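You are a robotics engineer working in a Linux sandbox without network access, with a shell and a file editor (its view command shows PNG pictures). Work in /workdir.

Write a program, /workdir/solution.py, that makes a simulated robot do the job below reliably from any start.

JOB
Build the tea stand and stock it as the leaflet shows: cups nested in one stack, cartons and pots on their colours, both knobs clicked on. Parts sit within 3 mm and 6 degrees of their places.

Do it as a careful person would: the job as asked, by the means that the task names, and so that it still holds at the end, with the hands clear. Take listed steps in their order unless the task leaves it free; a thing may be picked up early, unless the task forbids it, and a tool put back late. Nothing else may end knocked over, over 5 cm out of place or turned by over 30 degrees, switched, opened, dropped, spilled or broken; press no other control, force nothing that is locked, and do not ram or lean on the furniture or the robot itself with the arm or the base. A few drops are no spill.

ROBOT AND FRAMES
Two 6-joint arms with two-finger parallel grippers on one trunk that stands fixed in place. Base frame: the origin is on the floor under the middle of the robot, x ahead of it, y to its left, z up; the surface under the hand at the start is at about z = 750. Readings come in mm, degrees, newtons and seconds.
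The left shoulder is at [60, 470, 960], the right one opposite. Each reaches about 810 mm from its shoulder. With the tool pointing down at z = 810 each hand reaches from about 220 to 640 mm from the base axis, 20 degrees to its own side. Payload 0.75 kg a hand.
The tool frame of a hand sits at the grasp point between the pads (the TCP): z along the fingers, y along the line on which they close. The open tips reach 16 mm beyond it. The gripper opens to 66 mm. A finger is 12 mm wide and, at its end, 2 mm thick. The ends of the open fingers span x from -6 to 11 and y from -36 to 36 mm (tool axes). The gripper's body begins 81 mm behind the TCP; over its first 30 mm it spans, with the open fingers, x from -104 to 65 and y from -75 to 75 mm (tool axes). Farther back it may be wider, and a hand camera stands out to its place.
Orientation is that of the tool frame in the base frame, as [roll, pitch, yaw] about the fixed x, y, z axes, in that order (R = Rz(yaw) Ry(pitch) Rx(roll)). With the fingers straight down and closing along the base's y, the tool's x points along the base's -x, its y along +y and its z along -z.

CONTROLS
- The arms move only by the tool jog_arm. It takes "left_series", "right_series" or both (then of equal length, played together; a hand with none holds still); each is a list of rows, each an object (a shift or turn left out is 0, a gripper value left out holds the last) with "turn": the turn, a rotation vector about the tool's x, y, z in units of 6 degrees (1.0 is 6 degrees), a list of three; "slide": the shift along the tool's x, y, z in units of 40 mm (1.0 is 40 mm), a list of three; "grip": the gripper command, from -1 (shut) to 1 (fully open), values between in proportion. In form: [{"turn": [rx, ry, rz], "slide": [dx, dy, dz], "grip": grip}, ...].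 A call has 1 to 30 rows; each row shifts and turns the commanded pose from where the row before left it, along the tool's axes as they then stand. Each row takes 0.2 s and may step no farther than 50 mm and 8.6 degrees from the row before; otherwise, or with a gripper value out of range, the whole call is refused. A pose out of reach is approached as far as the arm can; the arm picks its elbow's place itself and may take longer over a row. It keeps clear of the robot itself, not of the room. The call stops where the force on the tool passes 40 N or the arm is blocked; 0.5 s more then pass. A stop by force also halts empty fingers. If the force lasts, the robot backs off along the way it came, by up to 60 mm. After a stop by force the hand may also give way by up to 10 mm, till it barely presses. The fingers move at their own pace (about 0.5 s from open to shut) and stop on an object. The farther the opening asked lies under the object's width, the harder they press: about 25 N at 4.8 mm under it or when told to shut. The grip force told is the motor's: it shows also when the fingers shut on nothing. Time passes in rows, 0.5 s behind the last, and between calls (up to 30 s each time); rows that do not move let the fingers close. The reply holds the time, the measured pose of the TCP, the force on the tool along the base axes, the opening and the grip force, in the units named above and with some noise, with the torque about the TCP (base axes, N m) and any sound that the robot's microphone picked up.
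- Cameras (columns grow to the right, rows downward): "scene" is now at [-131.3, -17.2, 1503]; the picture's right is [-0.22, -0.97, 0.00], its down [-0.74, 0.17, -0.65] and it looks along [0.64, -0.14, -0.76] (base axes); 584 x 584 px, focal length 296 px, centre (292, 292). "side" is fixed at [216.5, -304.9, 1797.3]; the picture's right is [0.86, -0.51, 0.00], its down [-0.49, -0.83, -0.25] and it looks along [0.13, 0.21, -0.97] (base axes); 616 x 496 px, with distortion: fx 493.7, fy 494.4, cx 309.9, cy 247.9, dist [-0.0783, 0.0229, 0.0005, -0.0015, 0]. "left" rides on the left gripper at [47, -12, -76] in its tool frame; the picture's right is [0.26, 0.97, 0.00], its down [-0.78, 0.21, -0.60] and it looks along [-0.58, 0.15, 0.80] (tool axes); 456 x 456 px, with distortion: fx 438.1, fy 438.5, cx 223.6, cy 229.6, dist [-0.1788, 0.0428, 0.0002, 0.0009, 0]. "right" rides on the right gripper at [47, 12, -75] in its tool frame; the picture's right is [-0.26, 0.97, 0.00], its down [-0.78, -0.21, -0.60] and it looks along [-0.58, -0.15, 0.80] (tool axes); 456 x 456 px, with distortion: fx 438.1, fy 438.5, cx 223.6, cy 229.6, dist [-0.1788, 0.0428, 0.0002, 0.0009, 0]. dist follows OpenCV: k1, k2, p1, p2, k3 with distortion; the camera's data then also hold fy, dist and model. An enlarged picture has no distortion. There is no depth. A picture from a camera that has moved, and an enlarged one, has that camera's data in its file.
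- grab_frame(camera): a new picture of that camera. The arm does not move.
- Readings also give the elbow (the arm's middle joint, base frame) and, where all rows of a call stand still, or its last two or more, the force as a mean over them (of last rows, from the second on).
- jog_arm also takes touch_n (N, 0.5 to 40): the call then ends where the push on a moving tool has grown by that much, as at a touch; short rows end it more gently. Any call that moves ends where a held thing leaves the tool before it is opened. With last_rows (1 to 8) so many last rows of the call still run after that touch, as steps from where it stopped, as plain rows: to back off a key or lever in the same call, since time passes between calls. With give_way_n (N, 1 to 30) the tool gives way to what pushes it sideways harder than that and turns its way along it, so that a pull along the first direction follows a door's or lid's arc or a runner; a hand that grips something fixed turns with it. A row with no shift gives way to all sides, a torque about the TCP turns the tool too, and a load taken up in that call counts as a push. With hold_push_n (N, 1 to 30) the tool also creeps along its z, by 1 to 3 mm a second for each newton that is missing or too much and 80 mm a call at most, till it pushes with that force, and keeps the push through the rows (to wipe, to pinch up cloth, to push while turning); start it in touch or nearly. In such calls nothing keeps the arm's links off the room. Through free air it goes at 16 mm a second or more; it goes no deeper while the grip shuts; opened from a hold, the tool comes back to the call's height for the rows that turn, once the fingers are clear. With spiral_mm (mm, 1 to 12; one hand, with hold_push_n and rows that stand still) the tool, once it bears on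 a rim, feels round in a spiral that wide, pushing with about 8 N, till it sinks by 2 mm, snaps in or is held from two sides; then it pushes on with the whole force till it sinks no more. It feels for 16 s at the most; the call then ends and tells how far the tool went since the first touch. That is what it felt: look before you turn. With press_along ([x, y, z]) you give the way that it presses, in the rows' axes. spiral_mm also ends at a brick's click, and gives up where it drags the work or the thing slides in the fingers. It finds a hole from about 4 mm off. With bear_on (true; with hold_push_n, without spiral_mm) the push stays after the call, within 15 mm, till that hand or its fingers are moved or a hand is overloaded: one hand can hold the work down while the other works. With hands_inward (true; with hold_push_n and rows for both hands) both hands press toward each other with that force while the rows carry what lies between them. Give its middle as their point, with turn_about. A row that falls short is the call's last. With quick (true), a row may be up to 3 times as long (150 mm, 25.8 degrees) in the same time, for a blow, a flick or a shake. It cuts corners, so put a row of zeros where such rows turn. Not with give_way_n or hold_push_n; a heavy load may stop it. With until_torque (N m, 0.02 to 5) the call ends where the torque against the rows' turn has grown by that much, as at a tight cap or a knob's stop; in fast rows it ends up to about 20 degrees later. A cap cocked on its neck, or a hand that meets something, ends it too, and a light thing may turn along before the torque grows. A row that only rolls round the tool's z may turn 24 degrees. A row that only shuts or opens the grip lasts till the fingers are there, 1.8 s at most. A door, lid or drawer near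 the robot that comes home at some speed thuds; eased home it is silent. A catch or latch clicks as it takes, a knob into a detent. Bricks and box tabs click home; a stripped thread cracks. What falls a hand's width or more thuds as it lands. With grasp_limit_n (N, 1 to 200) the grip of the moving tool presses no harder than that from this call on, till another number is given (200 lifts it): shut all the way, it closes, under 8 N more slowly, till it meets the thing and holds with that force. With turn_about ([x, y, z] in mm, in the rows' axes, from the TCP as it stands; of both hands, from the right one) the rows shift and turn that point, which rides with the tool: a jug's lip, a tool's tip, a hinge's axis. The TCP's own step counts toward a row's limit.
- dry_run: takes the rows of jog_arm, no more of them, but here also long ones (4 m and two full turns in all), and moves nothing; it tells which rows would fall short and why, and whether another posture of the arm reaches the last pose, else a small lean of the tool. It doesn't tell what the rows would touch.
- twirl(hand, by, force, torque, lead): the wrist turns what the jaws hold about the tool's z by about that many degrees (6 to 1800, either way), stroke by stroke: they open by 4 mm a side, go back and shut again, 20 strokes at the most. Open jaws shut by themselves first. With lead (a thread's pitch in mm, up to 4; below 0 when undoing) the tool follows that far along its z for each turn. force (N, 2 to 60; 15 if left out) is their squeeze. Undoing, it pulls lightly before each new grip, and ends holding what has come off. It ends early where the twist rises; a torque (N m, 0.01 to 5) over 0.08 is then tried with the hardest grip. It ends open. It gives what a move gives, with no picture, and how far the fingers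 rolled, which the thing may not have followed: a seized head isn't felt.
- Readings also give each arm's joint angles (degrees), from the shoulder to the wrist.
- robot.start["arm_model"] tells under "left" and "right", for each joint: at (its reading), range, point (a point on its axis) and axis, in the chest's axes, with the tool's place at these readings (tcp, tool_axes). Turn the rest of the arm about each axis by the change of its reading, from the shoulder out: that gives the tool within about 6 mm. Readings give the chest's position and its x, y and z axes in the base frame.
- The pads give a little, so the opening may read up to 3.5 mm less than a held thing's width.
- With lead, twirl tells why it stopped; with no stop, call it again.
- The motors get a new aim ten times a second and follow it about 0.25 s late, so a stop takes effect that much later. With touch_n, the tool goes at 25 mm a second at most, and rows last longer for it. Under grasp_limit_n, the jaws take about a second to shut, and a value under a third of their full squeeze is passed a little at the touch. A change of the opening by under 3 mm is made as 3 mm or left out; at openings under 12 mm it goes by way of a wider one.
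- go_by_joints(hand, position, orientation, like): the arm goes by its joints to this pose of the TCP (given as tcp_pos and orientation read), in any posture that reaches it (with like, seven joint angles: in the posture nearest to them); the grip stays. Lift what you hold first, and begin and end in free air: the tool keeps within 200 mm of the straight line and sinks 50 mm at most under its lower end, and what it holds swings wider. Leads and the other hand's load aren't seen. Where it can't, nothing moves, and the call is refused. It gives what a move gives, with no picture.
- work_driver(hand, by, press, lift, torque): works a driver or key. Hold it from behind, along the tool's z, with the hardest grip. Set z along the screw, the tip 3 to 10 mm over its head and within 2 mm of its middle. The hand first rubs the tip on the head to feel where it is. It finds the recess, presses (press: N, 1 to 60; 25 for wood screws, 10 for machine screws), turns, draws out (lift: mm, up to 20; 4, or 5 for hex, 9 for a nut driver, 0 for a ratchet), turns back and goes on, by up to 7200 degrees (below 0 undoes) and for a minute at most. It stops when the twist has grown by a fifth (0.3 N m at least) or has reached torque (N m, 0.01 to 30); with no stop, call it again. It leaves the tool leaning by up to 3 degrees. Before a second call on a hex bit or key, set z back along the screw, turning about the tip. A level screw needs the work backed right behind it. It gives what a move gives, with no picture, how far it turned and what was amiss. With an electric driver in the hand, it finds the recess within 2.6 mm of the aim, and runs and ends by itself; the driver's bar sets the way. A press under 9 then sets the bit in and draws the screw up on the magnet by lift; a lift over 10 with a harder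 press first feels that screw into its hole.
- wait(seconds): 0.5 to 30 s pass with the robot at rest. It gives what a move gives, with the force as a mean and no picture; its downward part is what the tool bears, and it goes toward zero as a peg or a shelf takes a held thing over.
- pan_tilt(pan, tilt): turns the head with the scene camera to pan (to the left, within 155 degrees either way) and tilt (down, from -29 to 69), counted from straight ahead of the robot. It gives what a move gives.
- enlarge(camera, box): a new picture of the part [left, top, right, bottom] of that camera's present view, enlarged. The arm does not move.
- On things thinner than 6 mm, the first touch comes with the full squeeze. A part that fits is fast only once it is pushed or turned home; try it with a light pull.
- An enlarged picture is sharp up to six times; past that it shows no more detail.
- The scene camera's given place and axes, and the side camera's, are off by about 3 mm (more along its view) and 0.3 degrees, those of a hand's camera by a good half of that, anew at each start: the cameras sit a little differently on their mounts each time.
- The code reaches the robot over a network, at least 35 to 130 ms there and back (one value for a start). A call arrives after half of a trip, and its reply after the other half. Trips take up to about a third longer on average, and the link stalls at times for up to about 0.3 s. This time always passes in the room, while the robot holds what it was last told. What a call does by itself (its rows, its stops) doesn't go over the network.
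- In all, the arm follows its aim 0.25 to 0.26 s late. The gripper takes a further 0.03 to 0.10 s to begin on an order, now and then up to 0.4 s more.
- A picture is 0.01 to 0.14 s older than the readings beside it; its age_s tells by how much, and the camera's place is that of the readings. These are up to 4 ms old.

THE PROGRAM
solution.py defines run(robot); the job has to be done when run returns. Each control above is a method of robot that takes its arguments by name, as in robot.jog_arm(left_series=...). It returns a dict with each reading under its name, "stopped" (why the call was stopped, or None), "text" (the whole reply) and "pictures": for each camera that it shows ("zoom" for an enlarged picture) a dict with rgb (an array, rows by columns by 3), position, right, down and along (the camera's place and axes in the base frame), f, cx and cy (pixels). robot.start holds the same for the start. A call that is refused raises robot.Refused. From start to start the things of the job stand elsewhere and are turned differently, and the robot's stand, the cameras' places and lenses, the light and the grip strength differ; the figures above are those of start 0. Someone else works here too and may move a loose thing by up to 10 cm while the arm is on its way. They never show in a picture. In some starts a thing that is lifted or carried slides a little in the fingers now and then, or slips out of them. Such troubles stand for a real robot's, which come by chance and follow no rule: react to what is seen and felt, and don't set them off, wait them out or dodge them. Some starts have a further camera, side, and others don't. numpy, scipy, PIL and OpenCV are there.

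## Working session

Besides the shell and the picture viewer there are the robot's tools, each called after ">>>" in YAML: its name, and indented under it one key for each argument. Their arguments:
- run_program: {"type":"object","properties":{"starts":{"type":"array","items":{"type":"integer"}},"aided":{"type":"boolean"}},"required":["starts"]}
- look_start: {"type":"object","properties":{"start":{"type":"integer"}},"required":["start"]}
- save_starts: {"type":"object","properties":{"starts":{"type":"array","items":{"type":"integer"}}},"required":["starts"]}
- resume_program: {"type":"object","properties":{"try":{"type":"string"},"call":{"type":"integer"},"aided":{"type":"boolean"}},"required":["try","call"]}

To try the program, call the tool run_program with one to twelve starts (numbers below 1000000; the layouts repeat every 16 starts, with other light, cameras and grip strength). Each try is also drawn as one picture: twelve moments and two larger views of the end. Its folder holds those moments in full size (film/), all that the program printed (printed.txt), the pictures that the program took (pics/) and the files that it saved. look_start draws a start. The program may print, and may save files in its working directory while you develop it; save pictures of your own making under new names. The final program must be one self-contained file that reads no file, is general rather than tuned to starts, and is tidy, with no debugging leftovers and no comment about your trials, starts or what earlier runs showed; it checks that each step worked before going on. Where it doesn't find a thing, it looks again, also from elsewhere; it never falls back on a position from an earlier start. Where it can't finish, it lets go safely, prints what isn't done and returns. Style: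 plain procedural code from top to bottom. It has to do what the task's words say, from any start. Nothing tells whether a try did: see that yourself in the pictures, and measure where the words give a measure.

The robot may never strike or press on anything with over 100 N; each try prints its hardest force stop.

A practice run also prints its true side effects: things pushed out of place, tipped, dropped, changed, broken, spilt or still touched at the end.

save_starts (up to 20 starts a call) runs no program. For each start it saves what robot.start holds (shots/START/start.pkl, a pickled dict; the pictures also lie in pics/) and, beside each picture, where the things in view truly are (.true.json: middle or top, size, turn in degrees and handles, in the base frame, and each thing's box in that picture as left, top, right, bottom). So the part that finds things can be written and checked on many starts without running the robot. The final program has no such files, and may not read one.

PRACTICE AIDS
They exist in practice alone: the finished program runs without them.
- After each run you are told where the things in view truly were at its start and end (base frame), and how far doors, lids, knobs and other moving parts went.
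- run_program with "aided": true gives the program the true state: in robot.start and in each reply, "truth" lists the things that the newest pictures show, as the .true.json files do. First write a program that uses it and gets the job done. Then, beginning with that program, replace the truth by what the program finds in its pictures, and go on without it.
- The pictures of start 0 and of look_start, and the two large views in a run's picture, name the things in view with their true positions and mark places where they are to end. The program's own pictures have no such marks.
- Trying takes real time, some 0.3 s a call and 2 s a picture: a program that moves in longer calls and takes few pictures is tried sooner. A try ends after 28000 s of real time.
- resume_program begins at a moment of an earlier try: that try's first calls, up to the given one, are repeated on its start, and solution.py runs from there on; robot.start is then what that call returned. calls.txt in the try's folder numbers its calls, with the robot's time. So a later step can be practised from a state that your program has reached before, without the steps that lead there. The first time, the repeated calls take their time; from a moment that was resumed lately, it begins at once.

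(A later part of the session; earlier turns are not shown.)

```bash
cd /workdir && cat src/80_job.py src/wrap.py src/e8.py src/e17.py; cat tmp/fn.sh
```

```text
# ---------------------------------------------------------------- the job

def tray_point(arm, point):
    """A point in the tray's axes, with x counted toward this arm's side."""
    return apply(where(THINGS["tray"]), np.multiply(point, (-arm["side"], 1, 1)))


def go_and_see(arm, eye, target):
    T = viewpoint(arm, eye, target)
    arm["resting"] = False
    if T is None or not travel(arm, T):
        return []
    view = take(arm["name"])
    return [frozen(view)] if observe([view]) else []


def rest(arm):
    """Takes a hand aside, to where its camera sees the stand."""
    if not arm["resting"]:
        set_opening(arm, 66)
        go_and_see(arm, tray_point(arm, (470, -150, 330)), apply(where(THINGS["base"]), (0, 0, 50)))
        arm["resting"] = True


def search_table():
    """Looks from all sides for the loose things that are not known."""
    views = []
    for arm in ARMS.values():
        rest(other(arm))
        for eye, target in SURVEY_LOOKS:
            views += go_and_see(arm, tray_point(arm, eye), tray_point(arm, target))
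        rest(arm)
    scene = table_views()
    forget_moved(observe(scene))
    views += [frozen(view) for view in scene]
    for view in views:
        explain(view)
    for kinds in 2 * (("cup",), CARTONS, POTS, ("knob",), ("rail",)):
        for thing in THINGS.values():
            if thing["kind"] in kinds and not thing["known"]:
                find(thing, views)


def survey():
    """Finds all parts, and the errors of both arms. Returns whether the kit was found."""
    for arm in ARMS.values():
        travel(arm, tool_pose((300, arm["side"] * 520, 1080), -UP, (-1, 0, 0)))
    if not find_kit():
        return False
    for arm in ARMS.values():
        for eye, target in SURVEY_LOOKS:
            T = viewpoint(arm, tray_point(arm, eye), tray_point(arm, target))
            if T is not None and travel(arm, T) and calibrate(arm) > 0.6:
                break
        else:
            return False
        rest(arm)
    search_table()
    return True


def set_up(robot):
    start = robot.start
    STATE.update(robot=robot, wide=start["pictures"])
    STATE["scene"] = frame(np.eye(4), frame(stated_pose(start["pictures"]["scene"])), (3, 3, 5, 0.3, 0.3, 0.3))
    for hand in ("left", "right"):
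        set_up_arm(start, hand)
    note_reply(start)
    set_up_things()


def leaflet():
    """The places on the stand, in the order in which they are filled."""
    base, places = THINGS["base"], []
    way, floor = np.sign(base["T"][0, 0]), DECK - RECESS_DEPTH

    def add(kind, T, gates, lodge=4.5, below=()):
        places.append(frame(T, base, kind=kind, nominal=T, gates=gates, lodge=lodge, below=below, thing=None))

    for side in (way, -way):
        add("wall", flat(0, side * WALL_Y, DECK - GROOVE_DEPTH), (GROOVE_DEPTH,))
    for side in (-way, way):
        add("divider", flat(side * DIVIDER_X, 0, DECK, 90), (48, 23.5), 15)
    for colour in CARTONS[::int(way)] + POTS[::int(way)]:
        add(colour, flat(POCKET_X[colour], 0, floor, 90), (RECESS_DEPTH,))
    add("cup", flat(CUP_X, 0, floor), (RECESS_DEPTH,))
    for number in range(1, 5):
        add("cup", flat(CUP_X, 0, floor + number * CUP_PITCH), (), 14, places[-1:])
    for side in (-way, way):
        add("panel", flat(side * PANEL_X, 0, DECK, 90), (48, 23.5), 15)
    panels = places[-2:]
    add("rail", flat(0, 0, DECK + 135), (22,), 12, panels)
    for panel in panels[::-1]:
        add("knob", flat(panel["T"][0, 3], 0, DECK + 145), (12,), 6, [panel])
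    return places


def sits(thing, place):
    """Whether a thing is where its place is, well within what the job allows."""
    misses = np.array([difference(T, where(thing)) for T in twins(thing, where(THINGS["base"]) @ place["nominal"])])
    return bool((norm(misses[:, :3], axis=1) < 2.7).any() and norm(misses[:, 3:5], axis=1).min() < 4.5
                and (thing["shape"]["round"] or abs(misses[:, 5]).min() < 4.5))


def stop_at(thing, T):
    """A place on the table at which a thing is set down for a while."""
    tray = THINGS["tray"]
    return frame(inverse(where(tray)) @ T, tray, kind="stop", below=(),
                 gates=(11,) if thing["kind"] in PLATES else (), lodge=20 if thing["kind"] == "rail" else 7)


def relay(thing, land, sources, targets):
    """The plan that brings a thing to a free place from which it can be taken on to its own, or None."""
    plan = plan_relay(thing, sources, targets, land)
    return plan and dict(plan, cost=plan["cost"] + (10 if thing["kind"] == "wall" else 2), thing=thing, place=stop_at(thing, plan["end"]))


def choose(place):
    """The thing and the plan by which a place is best filled, or a thing is brought nearer to it."""
    things = [t for t in known_things() if t["kind"] == place["kind"] and not t["done"]]
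    things = [t for t in things if t["on"] is THINGS["base"]] or things
    ends = [sites_for(thing, where(place)) for thing in things]
    plans = [dict(plan, thing=thing, place=place) for thing, (_, *sites) in zip(things, ends) if (plan := plan_direct(*sites))]
    for thing, sites in zip(things, ends):
        if min((plan["cost"] for plan in plans), default=np.inf) > 6 and (plan := relay(thing, *sites)):
            plans.append(plan)
    return min(plans, key=lambda plan: plan["cost"], default=None)


def look_after(arm, thing, place):
    """Finds how a thing stands that has been let go at a place."""
    put(thing, where(place), place["on"], (1, 1, 0.6, 0.8, 0.8, 1))
    loosen(THINGS["base"], (1, 1, 0, 0, 0, 0.3))
    views = views_of(arm, surroundings(thing, where(place)))
    guesses = [thing["T"] @ pose((0, 0, z), turn(lean)) for z in (2, 8) for lean in ((0, 0, 0), (6, 0, 0), (-6, 0, 0), (0, 6, 0), (0, -6, 0))]
    thing["known"] = observe_anew(views, thing, thing, guesses, (4, 4, 3, 3, 3, 3)) >= SEEN or thing["snapped"]


def set_back(arm, taken_at):
    """Lowers what the hand holds to where the tool was when it took it."""
    clear = entry_height(arm["held"], taken_at @ inverse(where(arm["tool"])) @ where(arm["held"]), relief())
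    travel(arm, shifted(taken_at, (clear + HOVER) * UP))
    align(arm, taken_at, 1.0)
    descend(arm, foot_of(arm), taken_at, least=2, most=15, press=3.5)


def home(thing, place):
    """Whether a thing that has been let go needs no more pushing."""
    if place["kind"] == "knob":
        thing["snapped"] = thing["snapped"] or STATE["snaps"] > sum(t["snapped"] for t in THINGS.values())
        return thing["snapped"]
    return place["kind"] != "cup" or height_in(thing, place) < 1.8


def carry(plan):
    """Takes a thing to the end of its plan, or else back to where it was, and lets it go. Returns whether it is seen at the end."""
    arm, thing, place = plan["arm"], plan["thing"], plan["place"]
    place["T"] = inverse(where(place["on"])) @ plan["end"]
    follow(place)
    rest(other(arm))
    plan["carrier"] = thing["on"]
    origin = stop_at(thing, plan["start"]) if thing["on"] is THINGS["tray"] else place
    if not (pick(arm, thing, plan) and seat(arm, place)):
        if thing["known"]:
            thing["failed"].append((plan["start"] @ plan["grasp"]["T"])[:3, :3])
        place = origin
        if holds(arm) and not (look_held(arm) and seat(arm, place)) and holds(arm):
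            set_back(arm, hand_pose(arm, where(place)))
    if not holds(arm):
        if arm["held"]:
            let_go(arm, THINGS["tray"])
            thing["known"] = False
        return False
    let_go(arm, place["on"])
    look_after(arm, thing, place)
    for _ in range(3):
        if thing["known"] and lodged(thing, place) and not home(thing, place):
            tamp(arm, thing)
            home(thing, place)
            look_after(arm, thing, place)
    return thing["known"] and place is plan["place"]


def fill(place):
    """Brings a part to its place. Returns whether it sits there."""
    for _ in range(7):
        if len(known_things()) < len(THINGS):
            search_table()
        plan = choose(place)
        if plan and carry(plan) and plan["place"] is place:
            thing = plan["thing"]
            if thing["snapped"] or (lodged(thing, place) if place["kind"] == "cup" else place["kind"] != "knob" and sits(thing, place)):
                thing["done"], place["thing"] = True, thing
                return True
    return False


def move_rail_aside(place):
    """Takes the rail from behind the base while the hands can still reach it there."""
    rail = THINGS["rail"]
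    plan = relay(rail, *sites_for(rail, where(place)))
    return plan is not None and carry(plan)



# ======================================== development only
import pickle,time,os,glob,functools
np.set_printoptions(precision=2,suppress=True,linewidth=200)
DEV=dict(n=0,calls=0,log=None,pics=True,truth={},moves=[])
def L(*a):
    if DEV['log'] is None: DEV['log']=open('log.txt','w')
    print('[%d t%.0f c%.0f]'%(DEV['calls'],STATE.get('reply',{}).get('time_s',0),time.process_time()),*a,file=DEV['log'],flush=True)
class Counting:
    def __init__(s,r): s.r=r; s.start=r.start; s.Refused=r.Refused
    def __getattr__(s,k):
        f=getattr(s.r,k)
        def g(**kw):
            DEV['calls']+=1
            if DEV['calls']>DEV.get('cap',1e9): DEV['cap']=1e9; raise RuntimeError('call cap')
            r=f(**kw)
            snd=[l for l in r.get('text','').split('\n') if any(w in l.lower() for w in ('sound','heard','click','thud'))]
            if snd: L('SOUND',snd,[(a,b) for a,b in r.items() if 'sound' in a])
            if k=='enlarge' and DEV['calls']<12: L('KEYS',list(r))
            if r.get('truth'): DEV['truth']=r['truth']
            return r
        return g
def draw(view,groups):
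    im=view['rgb'].astype(np.float32); gain=230/np.percentile(im[::4,::4],98)
    im=(255*np.clip(im*gain/255,0,1)**.85).astype(np.uint8)
    for g in groups:
        if g['view'] is view:
            for p,ok in zip(g['pixels'],g['good']):
                cv2.circle(im,tuple(np.round((p-.5)*16).astype(int).tolist()),14,(0,255,0) if ok else (255,0,255),-1,cv2.LINE_AA,4)
    return cv2.resize(im,(520,520),interpolation=cv2.INTER_AREA) if im.shape[0]>520 else cv2.copyMakeBorder(im,0,520-im.shape[0],0,520-im.shape[1],0)
def rel(t,to=None):
    D=inverse(where(THINGS['base']) if to is None else to)@where(t); return np.r_[D[:3,3],turn_vector(D[:3,:3])]
def at():
    a=DEV.get('arm'); p=DEV.get('place')
    return rel(a['held'],where(p)) if a and p and a['held'] else ''
_observe=observe
def observe(views,things=None):
    if DEV.get('in'): return _observe(views,things)
    DEV['in']=True
    before={h:where(a['tool']) for h,a in ARMS.items()}; held={h:inverse(before[h])@where(a['held']) for h,a in ARMS.items() if a['held']}
    B=where(THINGS['base']); a0=at(); snapshot('s%03d.pkl'%(DEV['n']+1),[v['camera'] for v in views])
    try: G=_observe(views,things)
    finally: DEV['in']=False
    DEV['n']+=1
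    if DEV['pics']: cv2.imwrite('v%03d.jpg'%DEV['n'],np.hstack([draw(v,G) for v in views])[...,::-1])
    h=views[-1]['camera']; txt=''
    if h in ARMS:
        txt='corr %.1f'%norm(difference(before[h],where(ARMS[h]['tool']))[:3])
        if h in held:
            sl=difference(held[h],inverse(where(ARMS[h]['tool']))@where(ARMS[h]['held']))
            txt+=' %s %s %.2f%s at %s'%('slip' if norm(sl[:3])<2.5 and norm(sl[3:])<3 else 'SLIDE',sl.round(1),agreement(G,ARMS[h]['held'])[0],[agreement(G,ARMS[h]['held'],v)[1] for v in views],at())
    db=difference(B,where(THINGS['base']))
    if norm(db)>1: txt+=' base %s'%db.round(1)
    poor=[(t['name'],round(s,2),round(n/max(s,.01))) for t in known_things() for s,n in [agreement(G,t)] if s<.5 and sum(len(g['good']) for g in G if g['thing'] is t)>15]
    L('look',DEV['n'],' '.join('%s%.2f'%(v['camera'][0],agreement(G,view=v)[0]) for v in views),txt,'POOR %s'%str(poor).replace('np.float64','') if poor else '')
    return G
_jog=jog
def jog(arm,aims,stride=30.0,**o):
    a=arm['aim']; b=where(arm['tool']); q0=arm['q']; r=_jog(arm,aims,stride,**o); T=where(arm['tool'])
    print(DEV['calls'],arm['name'][0],*np.r_[arm['q'],arm['q']-q0,solve_joints(arm,inverse(arm['shoulder'])@arm['aim'])+arm['flange']['total']-arm['q']].round(2),file=DEV.setdefault('jl',open('joints.txt','a')),flush=True)
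    L('    jog',arm['name'][0],len(aims),'d',(aims[-1][:3,3]-a[:3,3]).round(1),'mv',(T[:3,3]-b[:3,3]).round(1),'off',(arm['reading'][:3,3]-arm['aim'][:3,3]).round(1),'w',arm['opening'],'F',np.round(STATE['reply'][arm['name']+'_contact_force']).astype(int),'STOP '+r if r else '',at())
    return r
def logged(name,before=None,after=None):
    f=globals()[name]
    def g(*a,**k):
        if before: before(*a,**k)
        r=f(*a,**k)
        if after: after(r,*a,**k)
        return r
    globals()[name]=g
def describe(p):
    if p is None: return None
    G=p['grasp']['T']
    return '%s %s cost %.1f at %s w%d along %s%s'%(p['thing']['name'],p['arm']['name'],p['cost'],apply(G,PAD).round(),p['grasp']['width'],(p['start']@G)[:3,2],' RELAY %s'%p['place']['T'][:3,3] if p['place']['on'] is THINGS['tray'] else '')
logged('choose',None,lambda r,p,*a:L('PLAN',p['kind'],describe(r)))
logged('pick',lambda *a:DEV.update(place=None),lambda r,arm,t,p:L('PICK',t['name'],r,arm['opening']))
logged('seat',lambda arm,p:DEV.update(arm=arm,place=p),lambda r,arm,p:L('SEAT',r))
logged('enter',None,lambda r,*a:L(' ENTER',a[-1],at()))
logged('lower_held',None,lambda r,arm,p,h,**k:L('  lower',round(float(h[2]),1),r,at()))
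logged('let_go',lambda *a:L('  release',at()))
logged('tamp',lambda arm,t:L('  TAMP',t['name'],rel(t,where(DEV['place']))))
logged('look_after',None,lambda r,arm,t,p:L('  AFTER',t['known'],rel(t,where(p))))
logged('calibrate',None,lambda r,arm:L('CALIB',arm['name'],round(r,2),difference(arm['mount'],arm['camera']['T'])))
logged('set_back',lambda *a:L('SETBACK'))
logged('attach',lambda arm,t,g:L('  grasp off',(where(arm['tool'])[:3,3]-(where(t)@g['T'])[:3,3]).round(1),'w',arm['opening']))
logged('relay',None,lambda r,*a:L(' relay',describe(r)))
logged('carry',None,lambda r,*a:L('CARRY',r))
logged('rub',None,lambda r,*a:L('  RUB',r,at()))
logged('forget_moved',None,lambda r,*a:r and L('MOVED',[n for n,t in THINGS.items() if not t['known']]))
logged('travel',None,lambda r,arm,g:r or L('TRAVEL FAILED',difference(where(arm['tool']),g)))
logged('sits',None,lambda r,t,p:L('SITS',t['name'],r,rel(t,where(p))))
logged('search_table',None,lambda r,*a:L('SEARCH missing',[n for n,t in THINGS.items() if not t['known']]))
def snapshot(name,*more):
    "light copy of the state, without shapes"
    S={k:v for k,v in STATE.items() if k not in('robot','wide','reply')}; S['covariance']=S['covariance'].astype(np.float32) if more else S['covariance']
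    if not more: S.update(wide=STATE['wide'],reply=STATE['reply'])
    bodies=list(THINGS.values())+[b for a in ARMS.values() for b in bodies_of(a)]; shapes=[b['shape'] for b in bodies]
    for b in bodies: b['shape']={'stretch':b['shape']['stretch']}
    try: pickle.dump((S,FRAMES,ARMS,THINGS,DEV['calls'])+more,open(name,'wb'))
    finally:
        for b,s in zip(bodies,shapes): b['shape']=s
def checkpoint(tag):
    note_reply(STATE['robot'].wait(seconds=.5))
    snapshot('cp_%s.pkl'%tag)
    L('CHECKPOINT',tag)
def resume(robot):
    "state saved at the moment that robot.start shows, or False"
    if robot.start['time_s']<1: return False
    S,F,A,T,calls=pickle.load(open('/workdir/runs/%s/cp_%s.pkl'%RESUME,'rb'))
    STATE.update(S); FRAMES[:]=F; ARMS.update(A); THINGS.update(T); DEV['calls']=calls
    for th in THINGS.values(): th['shape']=dict(SHAPES[th['kind']],stretch=th['shape'].get('stretch',np.ones(3))); th['play']=EDGE_PLAY.get(th['kind'],.1)
    for a in ARMS.values():
        for b,s in zip(bodies_of(a),FINGER_SHAPES+[palm_shape(a['side']),UPPER_ARM,FOREARM]): b['shape']=s
    old=STATE['places']; new=leaflet()
    for o,n in zip(old,new): o.update({k:v for k,v in n.items() if k not in('thing','below')})
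    STATE['robot']=robot
    return True
def run(robot):
    robot=Counting(robot)
    if not resume(robot):
        set_up(robot); survey(); STATE['surveyed']=True; STATE['places']=leaflet(); checkpoint('0a')
    try:
        if not STATE.get('parked'):
            DEV['cap']=DEV['calls']+300
            L('PARK',move_rail_aside(STATE['places'][-3])); STATE['parked']=True; checkpoint('00')
        for k,place in enumerate(STATE['places']):
            if place['thing']: continue
            DEV['cap']=min(DEV['calls']+450,2500)
            r=fill(place); L('FILL',k,place['kind'],r)
            if not r: print(k,place['kind'],r)
            checkpoint('%02d'%(k+1))
            if place['thing'] is None: break
    except RuntimeError as e: print('ERR',e); L('ERR',e); checkpoint('99'); return
    DEV['cap']=1e9
    for arm in ARMS.values():
        if not arm['held']: rest(arm)
def run(robot):
    robot=Counting(robot)
    set_up(robot); L('SURVEY',survey()); STATE['places']=leaflet(); checkpoint('0a')
    try:
        DEV['cap']=DEV['calls']+300
        L('PARK',move_rail_aside(STATE['places'][-3]))
        for k,place in enumerate(STATE['places']):
            if place['kind']!='cup': continue
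            DEV['cap']=DEV['calls']+300
            r=fill(place); L('FILL',k,place['kind'],r)
            if not r: break
    except RuntimeError as e: print('ERR',e); L('ERR',e); return
    DEV['cap']=1e9
    for arm in ARMS.values():
        if not arm['held']: rest(arm)
show () 
{ 
    awk -v a=$2 -v b=$3 '{n=substr($1,2)+0; if(n>=a&&n<=b)print}' runs/$1/log.txt | sed -e 's/ t[0-9]* c[0-9]*\]/]/' -e 's/  */ /g' -e 's/\[ /[/g' -e 's/jog //' | cut -c1-${4:-170}
}
looks() { # run from to -> tmp/a.jpg with the overlays of the looks in these calls (at most 4, evenly)
python - "$@" <<'PY'
import cv2,numpy as np,re,sys
run,a,b=sys.argv[1],int(sys.argv[2]),int(sys.argv[3]); n=int(sys.argv[4]) if len(sys.argv)>4 else 3
L=open('/workdir/runs/%s/log.txt'%run).read()
ks={int(c):int(k) for c,k in re.findall(r'\[(\d+) t\d+ c\d+\] look (\d+)',L) if a<=int(c)<=b}
cs=list(ks); cs=[cs[i] for i in sorted(set(np.linspace(0,len(cs)-1,n).round().astype(int)))]
print([(c,ks[c]) for c in cs])
a=[cv2.imread('/workdir/runs/%s/v%03d.jpg'%(run,ks[c])) for c in cs]; w=max(i.shape[1] for i in a)
cv2.imwrite('/workdir/tmp/a.jpg',np.vstack([cv2.copyMakeBorder(i,0,0,0,w-i.shape[1],0) for i in a]))
PY
}
brief() { show $1 $2 $3 ${4:-170} | grep -vE '^\[[0-9]+\] [lr] [0-9]+ d '; }
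```

```bash
cd /workdir && cat src/30_vision.py; . tmp/fn.sh; brief 037_start24 60 380 200 | head -120
```

```text
# ---------------------------------------------------------------- cameras

def project(picture, X):
    """Pixels of points that are given in the camera's axes."""
    x, y = X[:, 0] / X[:, 2], X[:, 1] / X[:, 2]
    if "dist" in picture:
        k1, k2, p1, p2, k3 = picture["dist"]
        r2 = np.minimum(x * x + y * y, 1.5)
        gain = 1 + r2 * (k1 + r2 * (k2 + r2 * k3))
        x, y = x * gain + 2 * p1 * x * y + p2 * (r2 + 2 * x * x), y * gain + p1 * (r2 + 2 * y * y) + 2 * p2 * x * y
    return np.c_[picture["f"] * x + picture["cx"], picture.get("fy", picture["f"]) * y + picture["cy"]]


def sight(picture, pixels):
    """Unit rays through pixels, in the camera's axes."""
    focal = np.array([picture["f"], picture.get("fy", picture["f"])])
    rays = np.c_[(pixels - (picture["cx"], picture["cy"])) / focal, np.ones(len(pixels))]
    for _ in range(6 if "dist" in picture else 0):
        rays[:, :2] += (pixels - project(picture, rays)) / focal
    return unit(rays)


def stated_pose(picture):
    return pose(picture["position"], nearest_rotation([picture["right"], picture["down"], picture["along"]]))


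def in_picture(picture, pixels, border=0):
    height, width = picture["rgb"].shape[:2]
    return np.all((pixels > border) & (pixels < (width - border, height - border)), axis=-1)


def read_pixels(image, pixels):
    where = np.ascontiguousarray(pixels - 0.5, np.float32)
    return cv2.remap(image, where, None, cv2.INTER_LINEAR, borderMode=cv2.BORDER_REPLICATE)


# ---------------------------------------------------------------- what is believed about poses
# A frame is a dict with a pose "T", given in the frame that it rides "on" or in the world. All estimated frames
# share one covariance, in which each has a slot of six numbers. A thing is a frame with a "shape".

def frame(T, on=None, sigmas=None, **more):
    f = dict(T=np.array(T, float), on=on, slot=None, **more)
    if sigmas is not None:
        size = len(STATE["covariance"])
        STATE["covariance"] = np.pad(STATE["covariance"], (0, 6))
        f.update(slot=np.arange(size, size + 6), gear=np.eye(6), total=np.zeros(6))
        FRAMES.append(f)
        loosen(f, sigmas)
    return f


def loosen(f, sigmas, keep=1.0):
    """Adds doubt to a frame's pose, keeping the given share of its former error."""
    covariance, slot = STATE["covariance"], f["slot"]
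    covariance[slot] *= keep
    covariance[:, slot] *= keep
    covariance[slot, slot] += np.square(sigmas)


def put(f, T, on, sigmas):
    """Starts a frame anew at a pose in the world."""
    f.update(T=inverse(where(on)) @ T, on=on)
    loosen(f, sigmas, keep=0)


def where(f):
    return np.eye(4) if f is None else where(f["on"]) @ f["T"]


def carriers(f):
    """The estimated frames whose poses move this one, by their slots."""
    found = {} if f["on"] is None else carriers(f["on"])
    return found if f["slot"] is None else {**found, f["slot"][0]: f}


def nudge(change):
    for f in FRAMES:
        f["T"] = f["T"] @ step(f["gear"] @ change[f["slot"]])
        f["total"] = f["total"] + change[f["slot"]]


def remember():
    return STATE["covariance"].copy(), [dict(f) for f in FRAMES]


def restore(memory):
    STATE["covariance"] = memory[0].copy()
    for f, saved in zip(FRAMES, memory[1]):
        f.update(saved)


def motion(f, against, P):
    """How points of a frame move against another, in world axes, with the slots that matter."""
    mine, others = carriers(f), carriers(against)
    slots, columns = [], []
    for key in sorted(set(mine) ^ set(others)):
        carrier, sign = (mine[key], 1) if key in mine else (others[key], -1)
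        F = where(carrier)
        spin = np.radians(np.cross(F[:3, :3].T[None], (P - F[:3, 3])[:, None])).transpose(0, 2, 1)
        columns.append(sign * np.concatenate([np.broadcast_to(F[:3, :3], spin.shape), spin], axis=2) @ carrier["gear"])
        slots.append(carrier["slot"])
    return np.concatenate(columns, axis=2), np.concatenate(slots)


def doubt_of(thing, against):
    """The standard error of a thing's corners against another frame."""
    J, slots = motion(thing, against, apply(where(thing), [thing["shape"]["low"], thing["shape"]["high"]]))
    return np.sqrt(np.einsum("nij,jk,nik->", J, STATE["covariance"][np.ix_(slots, slots)], J) / 2)


# ---------------------------------------------------------------- fitting shapes to the edges in pictures
# A view is a picture with the "frame" of its camera and the bodies of the "robot" at that time.
# A group holds the edge points of one thing in one view.

def outline_points(body, eye):
    """Edge points of a body, with the lines along which its round faces turn away from the eye."""
    points, tangents, edges = [body["points"]], [body["tangents"]], [body["edges"]]
    eye = eye / body["stretch"]
    for solid in body["solids"]:
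        if solid["cone"] and solid["colour"] is not None:
            x, y, radius, slope = solid["cone"]
            z = np.arange(-solid["offsets"][0] + 1, solid["offsets"][1] - 0.9, EDGE_STEP)
            cosine = (radius + slope * eye[2]) / max(np.hypot(eye[0] - x, eye[1] - y), 1e-6)
            for side in (-1, 1) if abs(cosine) < 0.95 and len(z) else ():
                a = np.arctan2(eye[1] - y, eye[0] - x) + side * np.arccos(cosine)
                points.append(np.c_[x + (radius + slope * z) * np.cos(a), y + (radius + slope * z) * np.sin(a), z])
                tangents.append(np.tile(unit([slope * np.cos(a), slope * np.sin(a), 1]), (len(z), 1)))
                edges.append(np.full(len(z), ROUND_EDGE + len(edges)))
    return np.vstack(points) * body["stretch"], np.vstack(tangents) * body["stretch"], np.concatenate(edges)


def known_things():
    return [t for t in THINGS.values() if t["known"]]


def expected_edges(view, things, spacing=5.0):
    """For each thing, the edge points that this view should show, and the change of colour across each."""
    C, bodies = where(view["frame"]), known_things() + view["robot"]
    found = []
    for thing in things:
        M = inverse(C) @ where(thing)
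        points, tangents, edges = outline_points(thing["shape"], inverse(M)[:3, 3])
        X = apply(M, points)
        X[:, 2] = np.maximum(X[:, 2], 1e-3)
        pixels = project(view, X)
        along = project(view, X + 0.1 * tangents @ M[:3, :3].T) - pixels
        pitch = norm(along, axis=1) * 10 * EDGE_STEP
        run = np.floor(np.cumsum(np.minimum(pitch / spacing, 1)))
        keep = in_picture(view, pixels, 5) & (X[:, 2] > 15) & (np.diff(run, prepend=0) > 0)
        keep &= pitch > 0.25 * EDGE_STEP * view["f"] / X[:, 2]
        if keep.any():
            found.append(dict(view=view, thing=thing, points=points[keep], edges=edges[keep], pixels=pixels[keep],
                              across=unit(along[keep])[:, ::-1] * (1, -1), range=norm(X[keep], axis=1)))
    if not found:
        return []
    pixels, across, reach, edges = (np.concatenate([g[key] for g in found]) for key in ("pixels", "across", "range", "edges"))
    aside = np.maximum(0.4, 0.15 * view["f"] / reach)[:, None] * across
    probes = np.vstack([pixels + k * aside + k * (2.2 * across if abs(k) > 1 else 0) / 2 for k in (-1, 1, -2, 2)])
    depth, owner, colour = cast([(b["shape"], where(b)) for b in bodies], C[:3, 3], sight(view, probes) @ C[:3, :3].T)
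    depth, owner, colour = depth.reshape(4, -1), owner.reshape(4, -1), colour.reshape(4, -1, 3)
    index = np.concatenate([np.full(len(g["points"]), [b is g["thing"] for b in bodies].index(True)) for g in found])
    slack = 1.0 + 3 * norm(aside, axis=1) * reach / view["f"]
    slack = np.where(edges >= ROUND_EDGE, slack + 6, slack)
    real = ((owner[:2] == index) & (abs(depth[:2] - reach) < slack)).any(0) & (depth[:2] > reach - slack - 5).all(0)
    change = colour[1] - colour[0]
    with np.errstate(invalid="ignore"):
        size = norm(change, axis=1)
        real &= (size > 0.25) & (norm(colour[2] - colour[0], axis=1) + norm(colour[3] - colour[1], axis=1) < 0.6 * size)
    start = 0
    for group in found:
        part = slice(start, start + len(group["points"]))
        start = part.stop
        group["change"] = change[part] - SHADE * change[part].mean(1, keepdims=True)
        for key in ("points", "edges", "pixels", "across", "range", "change"):
            group[key] = group[key][real[part]]
    return [g for g in found if len(g["points"])]


def locate(group):
    """Sets the pixels of a group's points, and returns how they move with the numbers in its slots."""
    view = group["view"]
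    C = where(view["frame"])
    P = apply(where(group["thing"]), group["points"])
    X = (P - C[:3, 3]) @ C[:3, :3]
    group["pixels"] = project(view, X)
    slope = np.stack([project(view, X + 0.01 * axis) - group["pixels"] for axis in C[:3, :3]], axis=2) * 100
    J, group["slots"] = motion(group["thing"], view["frame"], P)
    return slope @ J


def side_by_side(groups, blocks):
    """One matrix of the groups' blocks, with a column for each slot that any of them has."""
    slots = np.unique(np.concatenate([g["slots"] for g in groups]))
    rows = [np.zeros(block.shape[:-1] + slots.shape) for block in blocks]
    for row, group, block in zip(rows, groups, blocks):
        row[..., np.searchsorted(slots, group["slots"])] = block
    return np.concatenate(rows), slots


def edge_strength(group, pixels, reach, width=1.0):
    """The picture's change of colour of the expected kind, at whole steps of width pixels across each edge point."""
    view, across = group["view"], group["across"]
    if width not in view.setdefault("smooth", {}):
        view["smooth"][width] = cv2.GaussianBlur(view["rgb"].astype(np.float32), (0, 0), 0.7 * width)
    line = pixels[:, None] + width * np.arange(-reach - 1, reach + 2)[None, :, None] * across[:, None]
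    along = (across[:, ::-1] * (1, -1))[:, None]
    profile = sum(read_pixels(view["smooth"][width], line + k * along) for k in (-1.5, 0, 1.5)) / 3
    weights = unit(group["change"]) / (profile.mean(1) + DARK)
    return np.einsum("nsc,nc->ns", profile[:, 2:] - profile[:, :-2], weights) / 2


def find_edges(group, pixels, reach, doubt):
    """For each edge point, how far across it the picture's edge lies, and how clear that edge is (0 to 1)."""
    strength = edge_strength(group, pixels, reach + 1)
    middle, offsets = strength[:, 1:-1], np.arange(-reach, reach + 1)
    peak = (middle >= strength[:, :-2]) & (middle > strength[:, 2:])
    clear = np.clip(middle / (0.03 + 0.08 * norm(group["change"], axis=1))[:, None], 0, 1.5) * peak
    best = (clear * np.exp(-0.5 * (offsets / doubt) ** 2)).argmax(1)
    rows = np.arange(len(best))
    before, at, after = (strength[rows, best + k] for k in range(3))
    fine = np.clip((before - after) / np.minimum(2 * (before - 2 * at + after), -1e-9), -0.5, 0.5)
    return offsets[best] + fine, np.clip((clear[rows, best] - 0.3) / 0.6, 0, 1)


def refine(groups, prior, drift, schedule):
    """Robust least squares on the edges. The drift is the change since the prior. Returns the new covariance."""
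    for doubt in schedule:
        blocks, weights, scales = [], [], []
        for group in groups:
            blocks.append(np.einsum("ni,nij->nj", group["across"], locate(group)))
            miss, clear = find_edges(group, group["pixels"], int(2 * doubt + 1), doubt)
            blur = np.hypot(0.3, group["thing"]["play"] * group["view"]["f"] / group["range"])
            crowd = np.bincount(group["edges"])[group["edges"]]
            group.update(miss=miss, good=(clear > 0.3) & (abs(miss) < 0.5 + 2 * blur))
            weights.append(clear / blur ** 2 / (1 + crowd / 5))
            scales.append(np.hypot(0.5 * doubt, blur))
        J, slots = side_by_side(groups, blocks)
        miss, weight, scale = (np.concatenate(a) for a in ([g["miss"] for g in groups], weights, scales))
        stiffness = np.linalg.inv(prior[np.ix_(slots, slots)])
        change = np.zeros(len(slots))
        for _ in range(4):
            w = weight / (1 + ((miss - J @ change) / scale) ** 2) ** 2
            H = (J.T * w) @ J + stiffness
            change = np.linalg.solve(H, J.T @ (w * miss) - stiffness @ drift[slots])
        gain = prior[:, slots] @ stiffness
        total = gain @ (drift[slots] + change)
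        nudge(total - drift)
        drift[:] = total
    covariance = prior - gain @ (prior[slots] - np.linalg.solve(H, gain.T))
    return (covariance + covariance.T) / 2


def search(groups, covariance, drift, rounds=4, count=480):
    """Moves the frames to where the edges agree best, among poses drawn from the covariance, if these differ much."""
    some = slice(None, None, max(1, sum(len(g["points"]) for g in groups) // 260))
    J, slots = side_by_side(groups, [locate(g)[some] for g in groups])
    root = np.linalg.cholesky(covariance[np.ix_(slots, slots)] + 1e-9 * np.eye(len(slots)))
    J = J @ root
    sizes, axes = np.linalg.eigh(np.einsum("nij,nik->jk", J, J) / len(J))
    sizes, axes = np.sqrt(np.maximum(sizes[-6:], 1e-9)), axes[:, -6:]
    if norm(sizes) < 1.5:
        return False
    J = np.split(J @ axes, np.cumsum([len(g["points"][some]) for g in groups])[:-1])
    random = np.random.default_rng(0)
    leaders, jitter = np.zeros((1, 6)), np.ones(6)
    for width in np.geomspace(np.clip(norm(sizes) / 4, 1.5, 7), 1.2, rounds):
        trials = np.repeat(leaders, count // len(leaders), axis=0)
        trials = np.vstack([leaders, trials + random.normal(size=trials.shape) * jitter])
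        score = -0.004 * sum(len(slope) for slope in J) * (trials ** 2).sum(1)
        for group, slope in zip(groups, J):
            moved = group["pixels"][some] + np.einsum("nij,hj->hni", slope, trials)
            gradient = read_pixels(gradients(group["view"], width), moved)
            wanted = (group["across"][some, :, None] * unit(group["change"][some])[:, None]).reshape(-1, 6)
            wanted = wanted / (0.08 + 0.15 * norm(group["change"][some], axis=1, keepdims=True))
            score += np.tanh(np.einsum("hnc,nc->hn", gradient, wanted.astype(np.float32))).sum(1)
        leaders = trials[np.argsort(-score)[:8]]
        jitter = np.minimum(0.6, 0.6 * width / sizes)
    change = covariance[:, slots] @ np.linalg.solve(root.T, axes @ leaders[0])
    nudge(change)
    drift += change
    return True


def gradients(view, width):
    width = round(width * 2) / 2
    if width not in view.setdefault("gradients", {}):
        smooth = cv2.GaussianBlur(np.log(view["rgb"].astype(np.float32) + DARK), (0, 0), width)
        view["gradients"][width] = np.dstack([cv2.Sobel(smooth, -1, *d, scale=width / 8) for d in ((1, 0), (0, 1))])
    return view["gradients"][width]


def fit(views, things):
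    """Corrects all frames so that the things' edges lie on the pictures' edges. Well known things come first."""
    prior = covariance = STATE["covariance"]
    drift = np.zeros(len(prior))
    groups = [g for view in views for g in expected_edges(view, things)]
    steady = [t for t in things if t is THINGS["tray"] or t["slot"] is not None and doubt_of(t, THINGS["tray"]) < 2.5]
    stages = [[g for g in groups if g["view"] is view and any(g["thing"] is t for t in steady)] for view in views]
    stages += [[g for g in groups if g["thing"] is thing] for thing in things if not any(thing is t for t in steady)]
    done = []
    for stage in stages:
        done += stage
        if stage and (search(stage, covariance, drift) or len(done) == len(stage)):
            covariance = refine(done, prior, drift, (2.5, 1.5))
    groups = [g for view in views for g in expected_edges(view, things)]
    if groups:
        STATE["covariance"] = refine(groups, prior, drift, (2.0, 1.3, 1.0, 0.8))
    return groups


def agreement(groups, thing=None, view=None):
    """The share of expected edge points that were found, and their number."""
    good = [g["good"] for g in groups if (thing is None or g["thing"] is thing) and (view is None or g["view"] is view)]
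    good = np.concatenate(good + [np.zeros(0, bool)])
    return good.sum() / max(len(good), 1), int(good.sum())


[61] look 14 s0.97 r0.97 l0.95 corr 0.4 
[65] grasp off [-1.4 -0.3 -1.8] w 23.0
[70] look 15 s0.98 r0.97 l0.96 corr 0.5 slip [-0.7 -0.3 0.6 -0.3 0.6 0.5] 0.99[164, 201, 77] at 
[70] PICK rail True 23.0
[76] look 16 s0.95 r0.99 l1.00 corr 0.9 slip [0.1 0.1 -0.7 -0.2 -0.2 -0. ] 0.97[155, 129, 70] at [0.77 -4.57 23.46 -1.27 0.06 0.36] 
[86] lower -1.0 False [-0.59 0.08 -0.04 -0.02 0.51 -0.6 ]
[86] ENTER (0, 0) [-0.59 0.08 -0.04 -0.02 0.51 -0.6 ]
[90] look 17 s0.97 r0.98 l0.99 corr 0.5 slip [-0.1 0.1 -0.1 -0.3 -0.3 -0.1] 0.97[160, 116, 70] at [-0.75 0.39 0.46 -0.29 0.14 -0.67] 
[90] SEAT True
[90] release [-0.75 0.39 0.46 -0.29 0.14 -0.67]
[96] look 18 s0.95 r0.98 l0.79 corr 0.2 
[96] AFTER True [-0.86 0.19 -0.35 -0.45 -0.02 -0.66]
[96] CARRY True
[96] PARK True
[96] PLAN cup cup 4 left cost 0.0 at [0. 0. 58.] w58 along [-0. -0. -1.]
[103] look 19 s0.95 r0.94 l1.00 corr 1.0 
[113] look 20 s0.95 r0.92 l0.95 corr 0.5 
[118] grasp off [0.1 0. -3.4] w 56.1
[123] look 21 s0.91 r0.52 l0.56 corr 0.4 SLIDE [-5.9 -0.7 -0.3 -0.4 -2.1 -0. ] 0.12[2, 11, 16] at POOR [('cup 4', (0.12), 240)]
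[123] look 22 s0.92 r0.57 l0.62 corr 0.4 slip [0.2 0.5 -0.1 0.5 -0.1 0. ] 0.25[8, 36, 24] at POOR [('cup 4', (0.25), 274)]
[123] look 23 s0.97 r0.98 l0.97 corr 0.4 slip [0. 0. 0. -0. 0. 0.] 0.00[0, 0, 0] at 
[123] PICK cup 4 False 55.9
[126] look 24 s0.91 r0.50 l0.00 corr 0.0 SLIDE [-6.5 0.2 -1.4 0.1 0.8 -0. ] 0.11[3, 12, 0] at POOR [('cup 4', (0.11), 141)]
[126] look 25 s0.92 r0.56 l0.00 corr 0.0 slip [0.3 0.2 -0.3 0.1 -0.7 -0. ] 0.27[8, 37, 0] at POOR [('cup 4', (0.27), 166)]
[126] look 26 s0.97 r0.97 l0.00 corr 0.0 slip [0. -0. -0. 0. -0. -0.] 0.00[0, 0, 0] at 
[126] SETBACK
[133] release 
[140] look 27 s0.95 r0.96 l0.99 corr 0.3 
[140] AFTER True [-1.68 0.52 0.13 -0.37 -0.42 0.01]
[140] CARRY False
[140] PLAN cup cup 5 left cost 0.0 at [0. 0. 58.] w58 along [-0. -0.01 -1. ]
[147] look 28 s0.94 r0.94 l0.92 corr 0.5 
[156] look 29 s0.93 r0.95 l0.95 corr 0.3 
[161] grasp off [-0.4 0.4 0.2] w 57.0
[165] look 30 s0.86 r0.66 l0.64 corr 0.6 SLIDE [-11.4 -0.2 0.3 -0.2 5.9 -0. ] 0.13[6, 9, 18] at POOR [('cup 5', (0.13), 255)]
[165] look 31 s0.95 r0.87 l0.89 corr 0.6 slip [0. 0. -0. 0. -0. -0.] 0.00[0, 0, 0] at 
[165] PICK cup 5 False 56.4
[168] look 32 s0.85 r0.68 l0.00 corr 0.0 SLIDE [-11.1 -0.6 0.3 -0.4 5.5 -0. ] 0.12[7, 12, 0] at POOR [('cup 5', (0.12), 154)]
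[168] look 33 s0.85 r0.74 l0.00 corr 0.0 slip [1. -0.9 0. -0.6 -0.8 0. ] 0.25[15, 25, 0] at POOR [('cup 5', (0.25), 159)]
[168] look 34 s0.94 r0.91 l0.00 corr 0.0 slip [0. -0. 0. -0. -0. 0.] 0.00[0, 0, 0] at 
[168] SETBACK
[179] release 
[185] look 35 s0.86 r0.81 l0.62 corr 0.4 POOR [('cup 5', (0.16), 262)]
[185] look 36 s0.94 r0.97 l0.91 corr 0.4 
[185] AFTER True [-5.04 -1.36 -0.11 -0.1 -0.31 -0.06]
[185] CARRY False
[185] PLAN cup cup 1 left cost 0.0 at [0. 0. 58.] w58 along [-0. -0.01 -1. ]
[192] look 37 s0.95 r0.94 l0.95 corr 0.4 
[201] look 38 s0.96 r0.91 l0.98 corr 0.1 
[206] grasp off [-2.9 1.8 -1.7] w 55.9
[210] look 39 s0.96 r0.92 l0.92 corr 0.2 slip [1.3 0.1 0.8 -0.3 -1.9 -0. ] 0.84[41, 74, 60] at 
[210] PICK cup 1 True 55.9
[216] look 40 s0.96 r0.93 l0.86 corr 1.6 slip [0.1 0. 0.1 0. -0.2 0. ] 0.75[35, 64, 62] at [5.03 0.37 46.54 0.27 -1.38 0.16] 
[220] lower 17.0 False [5.01 -0.84 36.91 -0.03 -0.9 -0. ]
[220] ENTER (0, 0) [5.01 -0.84 36.91 -0.03 -0.9 -0. ]
[224] look 41 s0.96 r0.94 l0.83 corr 0.7 slip [0.1 -0.2 0.3 -0.2 -0.1 0. ] 0.67[37, 69, 39] at [0.78 -1.55 37.37 -0.28 -0.09 -0.05] 
[228] look 42 s0.96 r0.94 l0.84 corr 0.6 slip [0. -0. -0.1 -0. 0. -0. ] 0.69[35, 64, 47] at [3.46 -1.01 49.49 -0.21 -0.12 -0.04] 
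[236] lower 17.0 True [-1.06 -0.4 16.69 0.03 -0.42 -0.09]
[239] look 43 s0.96 r0.94 l0.84 corr 0.6 slip [0.1 -0.1 -0. -0.1 -0.1 0. ] 0.65[29, 81, 42] at [-1.09 -0.66 15.97 -0.08 -0.47 -0.05] 
[241] lower 10.5 True [-0.23 0.29 11.08 0.07 -0.87 -0.06]
[242] lower 3.5 False [0.63 0.41 10.69 0.08 -1.07 -0.04]
[242] ENTER (0, 0) [0.63 0.41 10.69 0.08 -1.07 -0.04]
[246] look 44 s0.95 r0.92 l0.92 corr 0.3 slip [-0.6 0.3 -0.5 0.3 0.6 0. ] 0.78[30, 75, 82] at [-4.73 0.44 10.62 0.3 0.53 -0.12] 
[250] look 45 s0.96 r0.94 l0.83 corr 0.6 slip [1.1 -0.2 0.1 -0.2 -0.9 0. ] 0.79[35, 69, 62] at [0.47 0.6 21.84 0.13 -0.37 0.11] 
[254] lower 10.5 False [1.23 1.08 15.96 0.19 -0.88 0.03]
[255] lower 3.5 False [0.07 0.64 13.08 0.08 -0.58 0.03]
[255] ENTER (0, 0.9) [0.07 0.64 13.08 0.08 -0.58 0.03]
[259] look 46 s0.95 r0.92 l0.93 corr 0.4 slip [-1. 0.1 -0.3 0.1 0.8 -0. ] 0.77[25, 69, 86] at [-5.37 0.38 12.4 0.14 1.1 -0. ] 
[263] look 47 s0.95 r0.92 l0.91 corr 0.1 slip [-0. 0.2 0.3 0.1 -0. 0. ] 0.77[31, 68, 81] at [-5.08 0.82 16.89 0.37 1.25 0.06] 
[265] lower 10.5 False [1.86 -0.02 19.18 0.13 -0.06 0.14]
[266] lower 3.5 False [2.8 -0.05 17.3 0.05 -0.37 0.09]
[266] ENTER (0.9, -0.5) [2.8 -0.05 17.3 0.05 -0.37 0.09]
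[270] look 48 s0.96 r0.94 l0.89 corr 0.3 slip [0.3 -0.3 0.3 -0.3 -0.4 0. ] 0.75[29, 81, 66] at [-1.08 -0.95 17.29 -0.3 0.15 0.14] 
[274] look 49 s0.96 r0.93 l0.91 corr 0.2 slip [0. 0. 0. 0. -0. 0.] 0.78[35, 64, 61] at [-0.66 -1.01 25.87 -0.31 0.31 0.15] 
[281] lower 17.0 True [-0.86 -0.55 17.34 -0.14 -0.2 -0.1 ]
[284] look 50 s0.96 r0.94 l0.87 corr 0.4 slip [0.1 -0.1 0. -0. -0.1 0. ] 0.70[27, 81, 55] at [-0.73 -0.86 17.06 -0.2 -0.26 -0.09] 
[285] lower 10.5 False [-0.44 -0.96 12.77 -0.19 -0.25 -0.05]
[288] lower 3.5 True [-1.87 0.26 4.03 0. 0.45 -0.15]
[292] lower -1.0 True [1.02 0.17 -1.53 0.09 -0.54 -0.1 ]
[292] ENTER (-0.9, -0.5) [1.02 0.17 -1.53 0.09 -0.54 -0.1 ]
[296] look 51 s0.96 r0.93 l0.97 corr 0.8 slip [1.1 -0.4 2.1 -0.1 1.9 -0.1] 0.96[19, 60, 114] at [-1.59 -0.67 0.58 -0.18 2.08 -0.24] 
[296] SEAT True
[296] release [-1.59 -0.67 0.58 -0.18 2.08 -0.24]
[301] look 52 s0.96 r0.92 l0.97 corr 0.9 
[301] AFTER True [-0.94 -0.79 -0.03 -0.7 -0.23 0.01]
[301] CARRY True
[301] FILL 9 cup True
[301] PLAN cup cup 2 left cost 1.3 at [0. 0. 58.] w58 along [-0. -0.01 -1. ]
[308] look 53 s0.92 r0.91 l0.95 corr 0.4 
[318] look 54 s0.94 r0.90 l0.96 corr 0.2 
[324] grasp off [-0.7 0.3 -1.4] w 57.3
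[328] look 55 s0.89 r0.71 l0.77 corr 0.5 SLIDE [-2.9 0.1 3.2 0.1 -0.3 0. ] 0.18[12, 13, 17] at POOR [('cup 2', (0.18), 228)]
[328] look 56 s0.93 r0.81 l0.93 corr 0.5 slip [-0. 0. -0. -0. -0. 0.] 0.00[0, 0, 0] at 
[328] PICK cup 2 False 56.4
[331] look 57 s0.89 r0.73 l0.00 corr 0.0 SLIDE [-0.2 0.8 3.2 0.6 -1.5 0. ] 0.25[14, 15, 0] at POOR [('cup 2', (0.25), 118)]
[331] look 58 s0.90 r0.74 l0.00 corr 0.0 SLIDE [-3.7 -1.1 -0.9 -0.7 1.3 -0. ] 0.35[3, 30, 0] at POOR [('cup 2', (0.35), 95)]
[337] look 59 s0.89 r0.83 l0.77 corr 0.6 slip [0.3 -0.1 0.3 0.1 -0. 0. ] 0.12[1, 4, 19] at [10.81 0.62 43.25 1.2 -1.48 0.2 ] POOR [('cup 2', (0.12), 202)]
[337] look 60 s0.88 r0.85 l0.83 corr 0.7 slip [-1.3 -0.2 0.3 -0.2 0.7 -0. ] 0.20[3, 16, 21] at [1.97 -0.65 34.15 -0.13 6.15 0.34] POOR [('cup 2', (0.2), 202)]
[337] look 61 s0.94 r0.90 l0.95 corr 0.6 slip [-0. 0. 0. 0. -0. -0.] 0.00[0, 0, 0] at [10.52 0.65 43. 1.13 -1.45 0.17] 
[337] SEAT False
[337] SETBACK
[341] release [2.59 5.03 38.43 0.8 -0.7 -0.13]
[347] look 62 s0.93 r0.92 l0.93 corr 0.4 
[347] AFTER True [-1.56 -3.18 -0.21 0.23 -0.26 0. ]
[347] CARRY False
[347] PLAN cup cup 3 left cost 1.4 at [0. 0. 58.] w58 along [-0. -0.01 -1. ]
[353] look 63 s0.95 r0.98 l0.98 corr 0.4 
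[357] PICK cup 3 False 66.0
[357] CARRY False
[357] PLAN cup cup 3 left cost 1.5 at [0. 0. 58.] w58 along [-0. -0.01 -1. ]
[363] look 64 s0.94 r0.98 l0.95 corr 0.3 
[367] PICK cup 3 False 66.0
[367] CARRY False
[367] PLAN cup cup 2 left cost 1.5 at [0. 0. 58.] w58 along [0. -0.01 -1. ]
[373] look 65 s0.94 r0.95 l0.89 corr 0.3 
[377] PICK cup 2 False 66.0
[377] CARRY False
[377] PLAN cup cup 5 left cost 1.5 at [0. 0. 58.] w58 along [-0. -0.01 -1. ]
```

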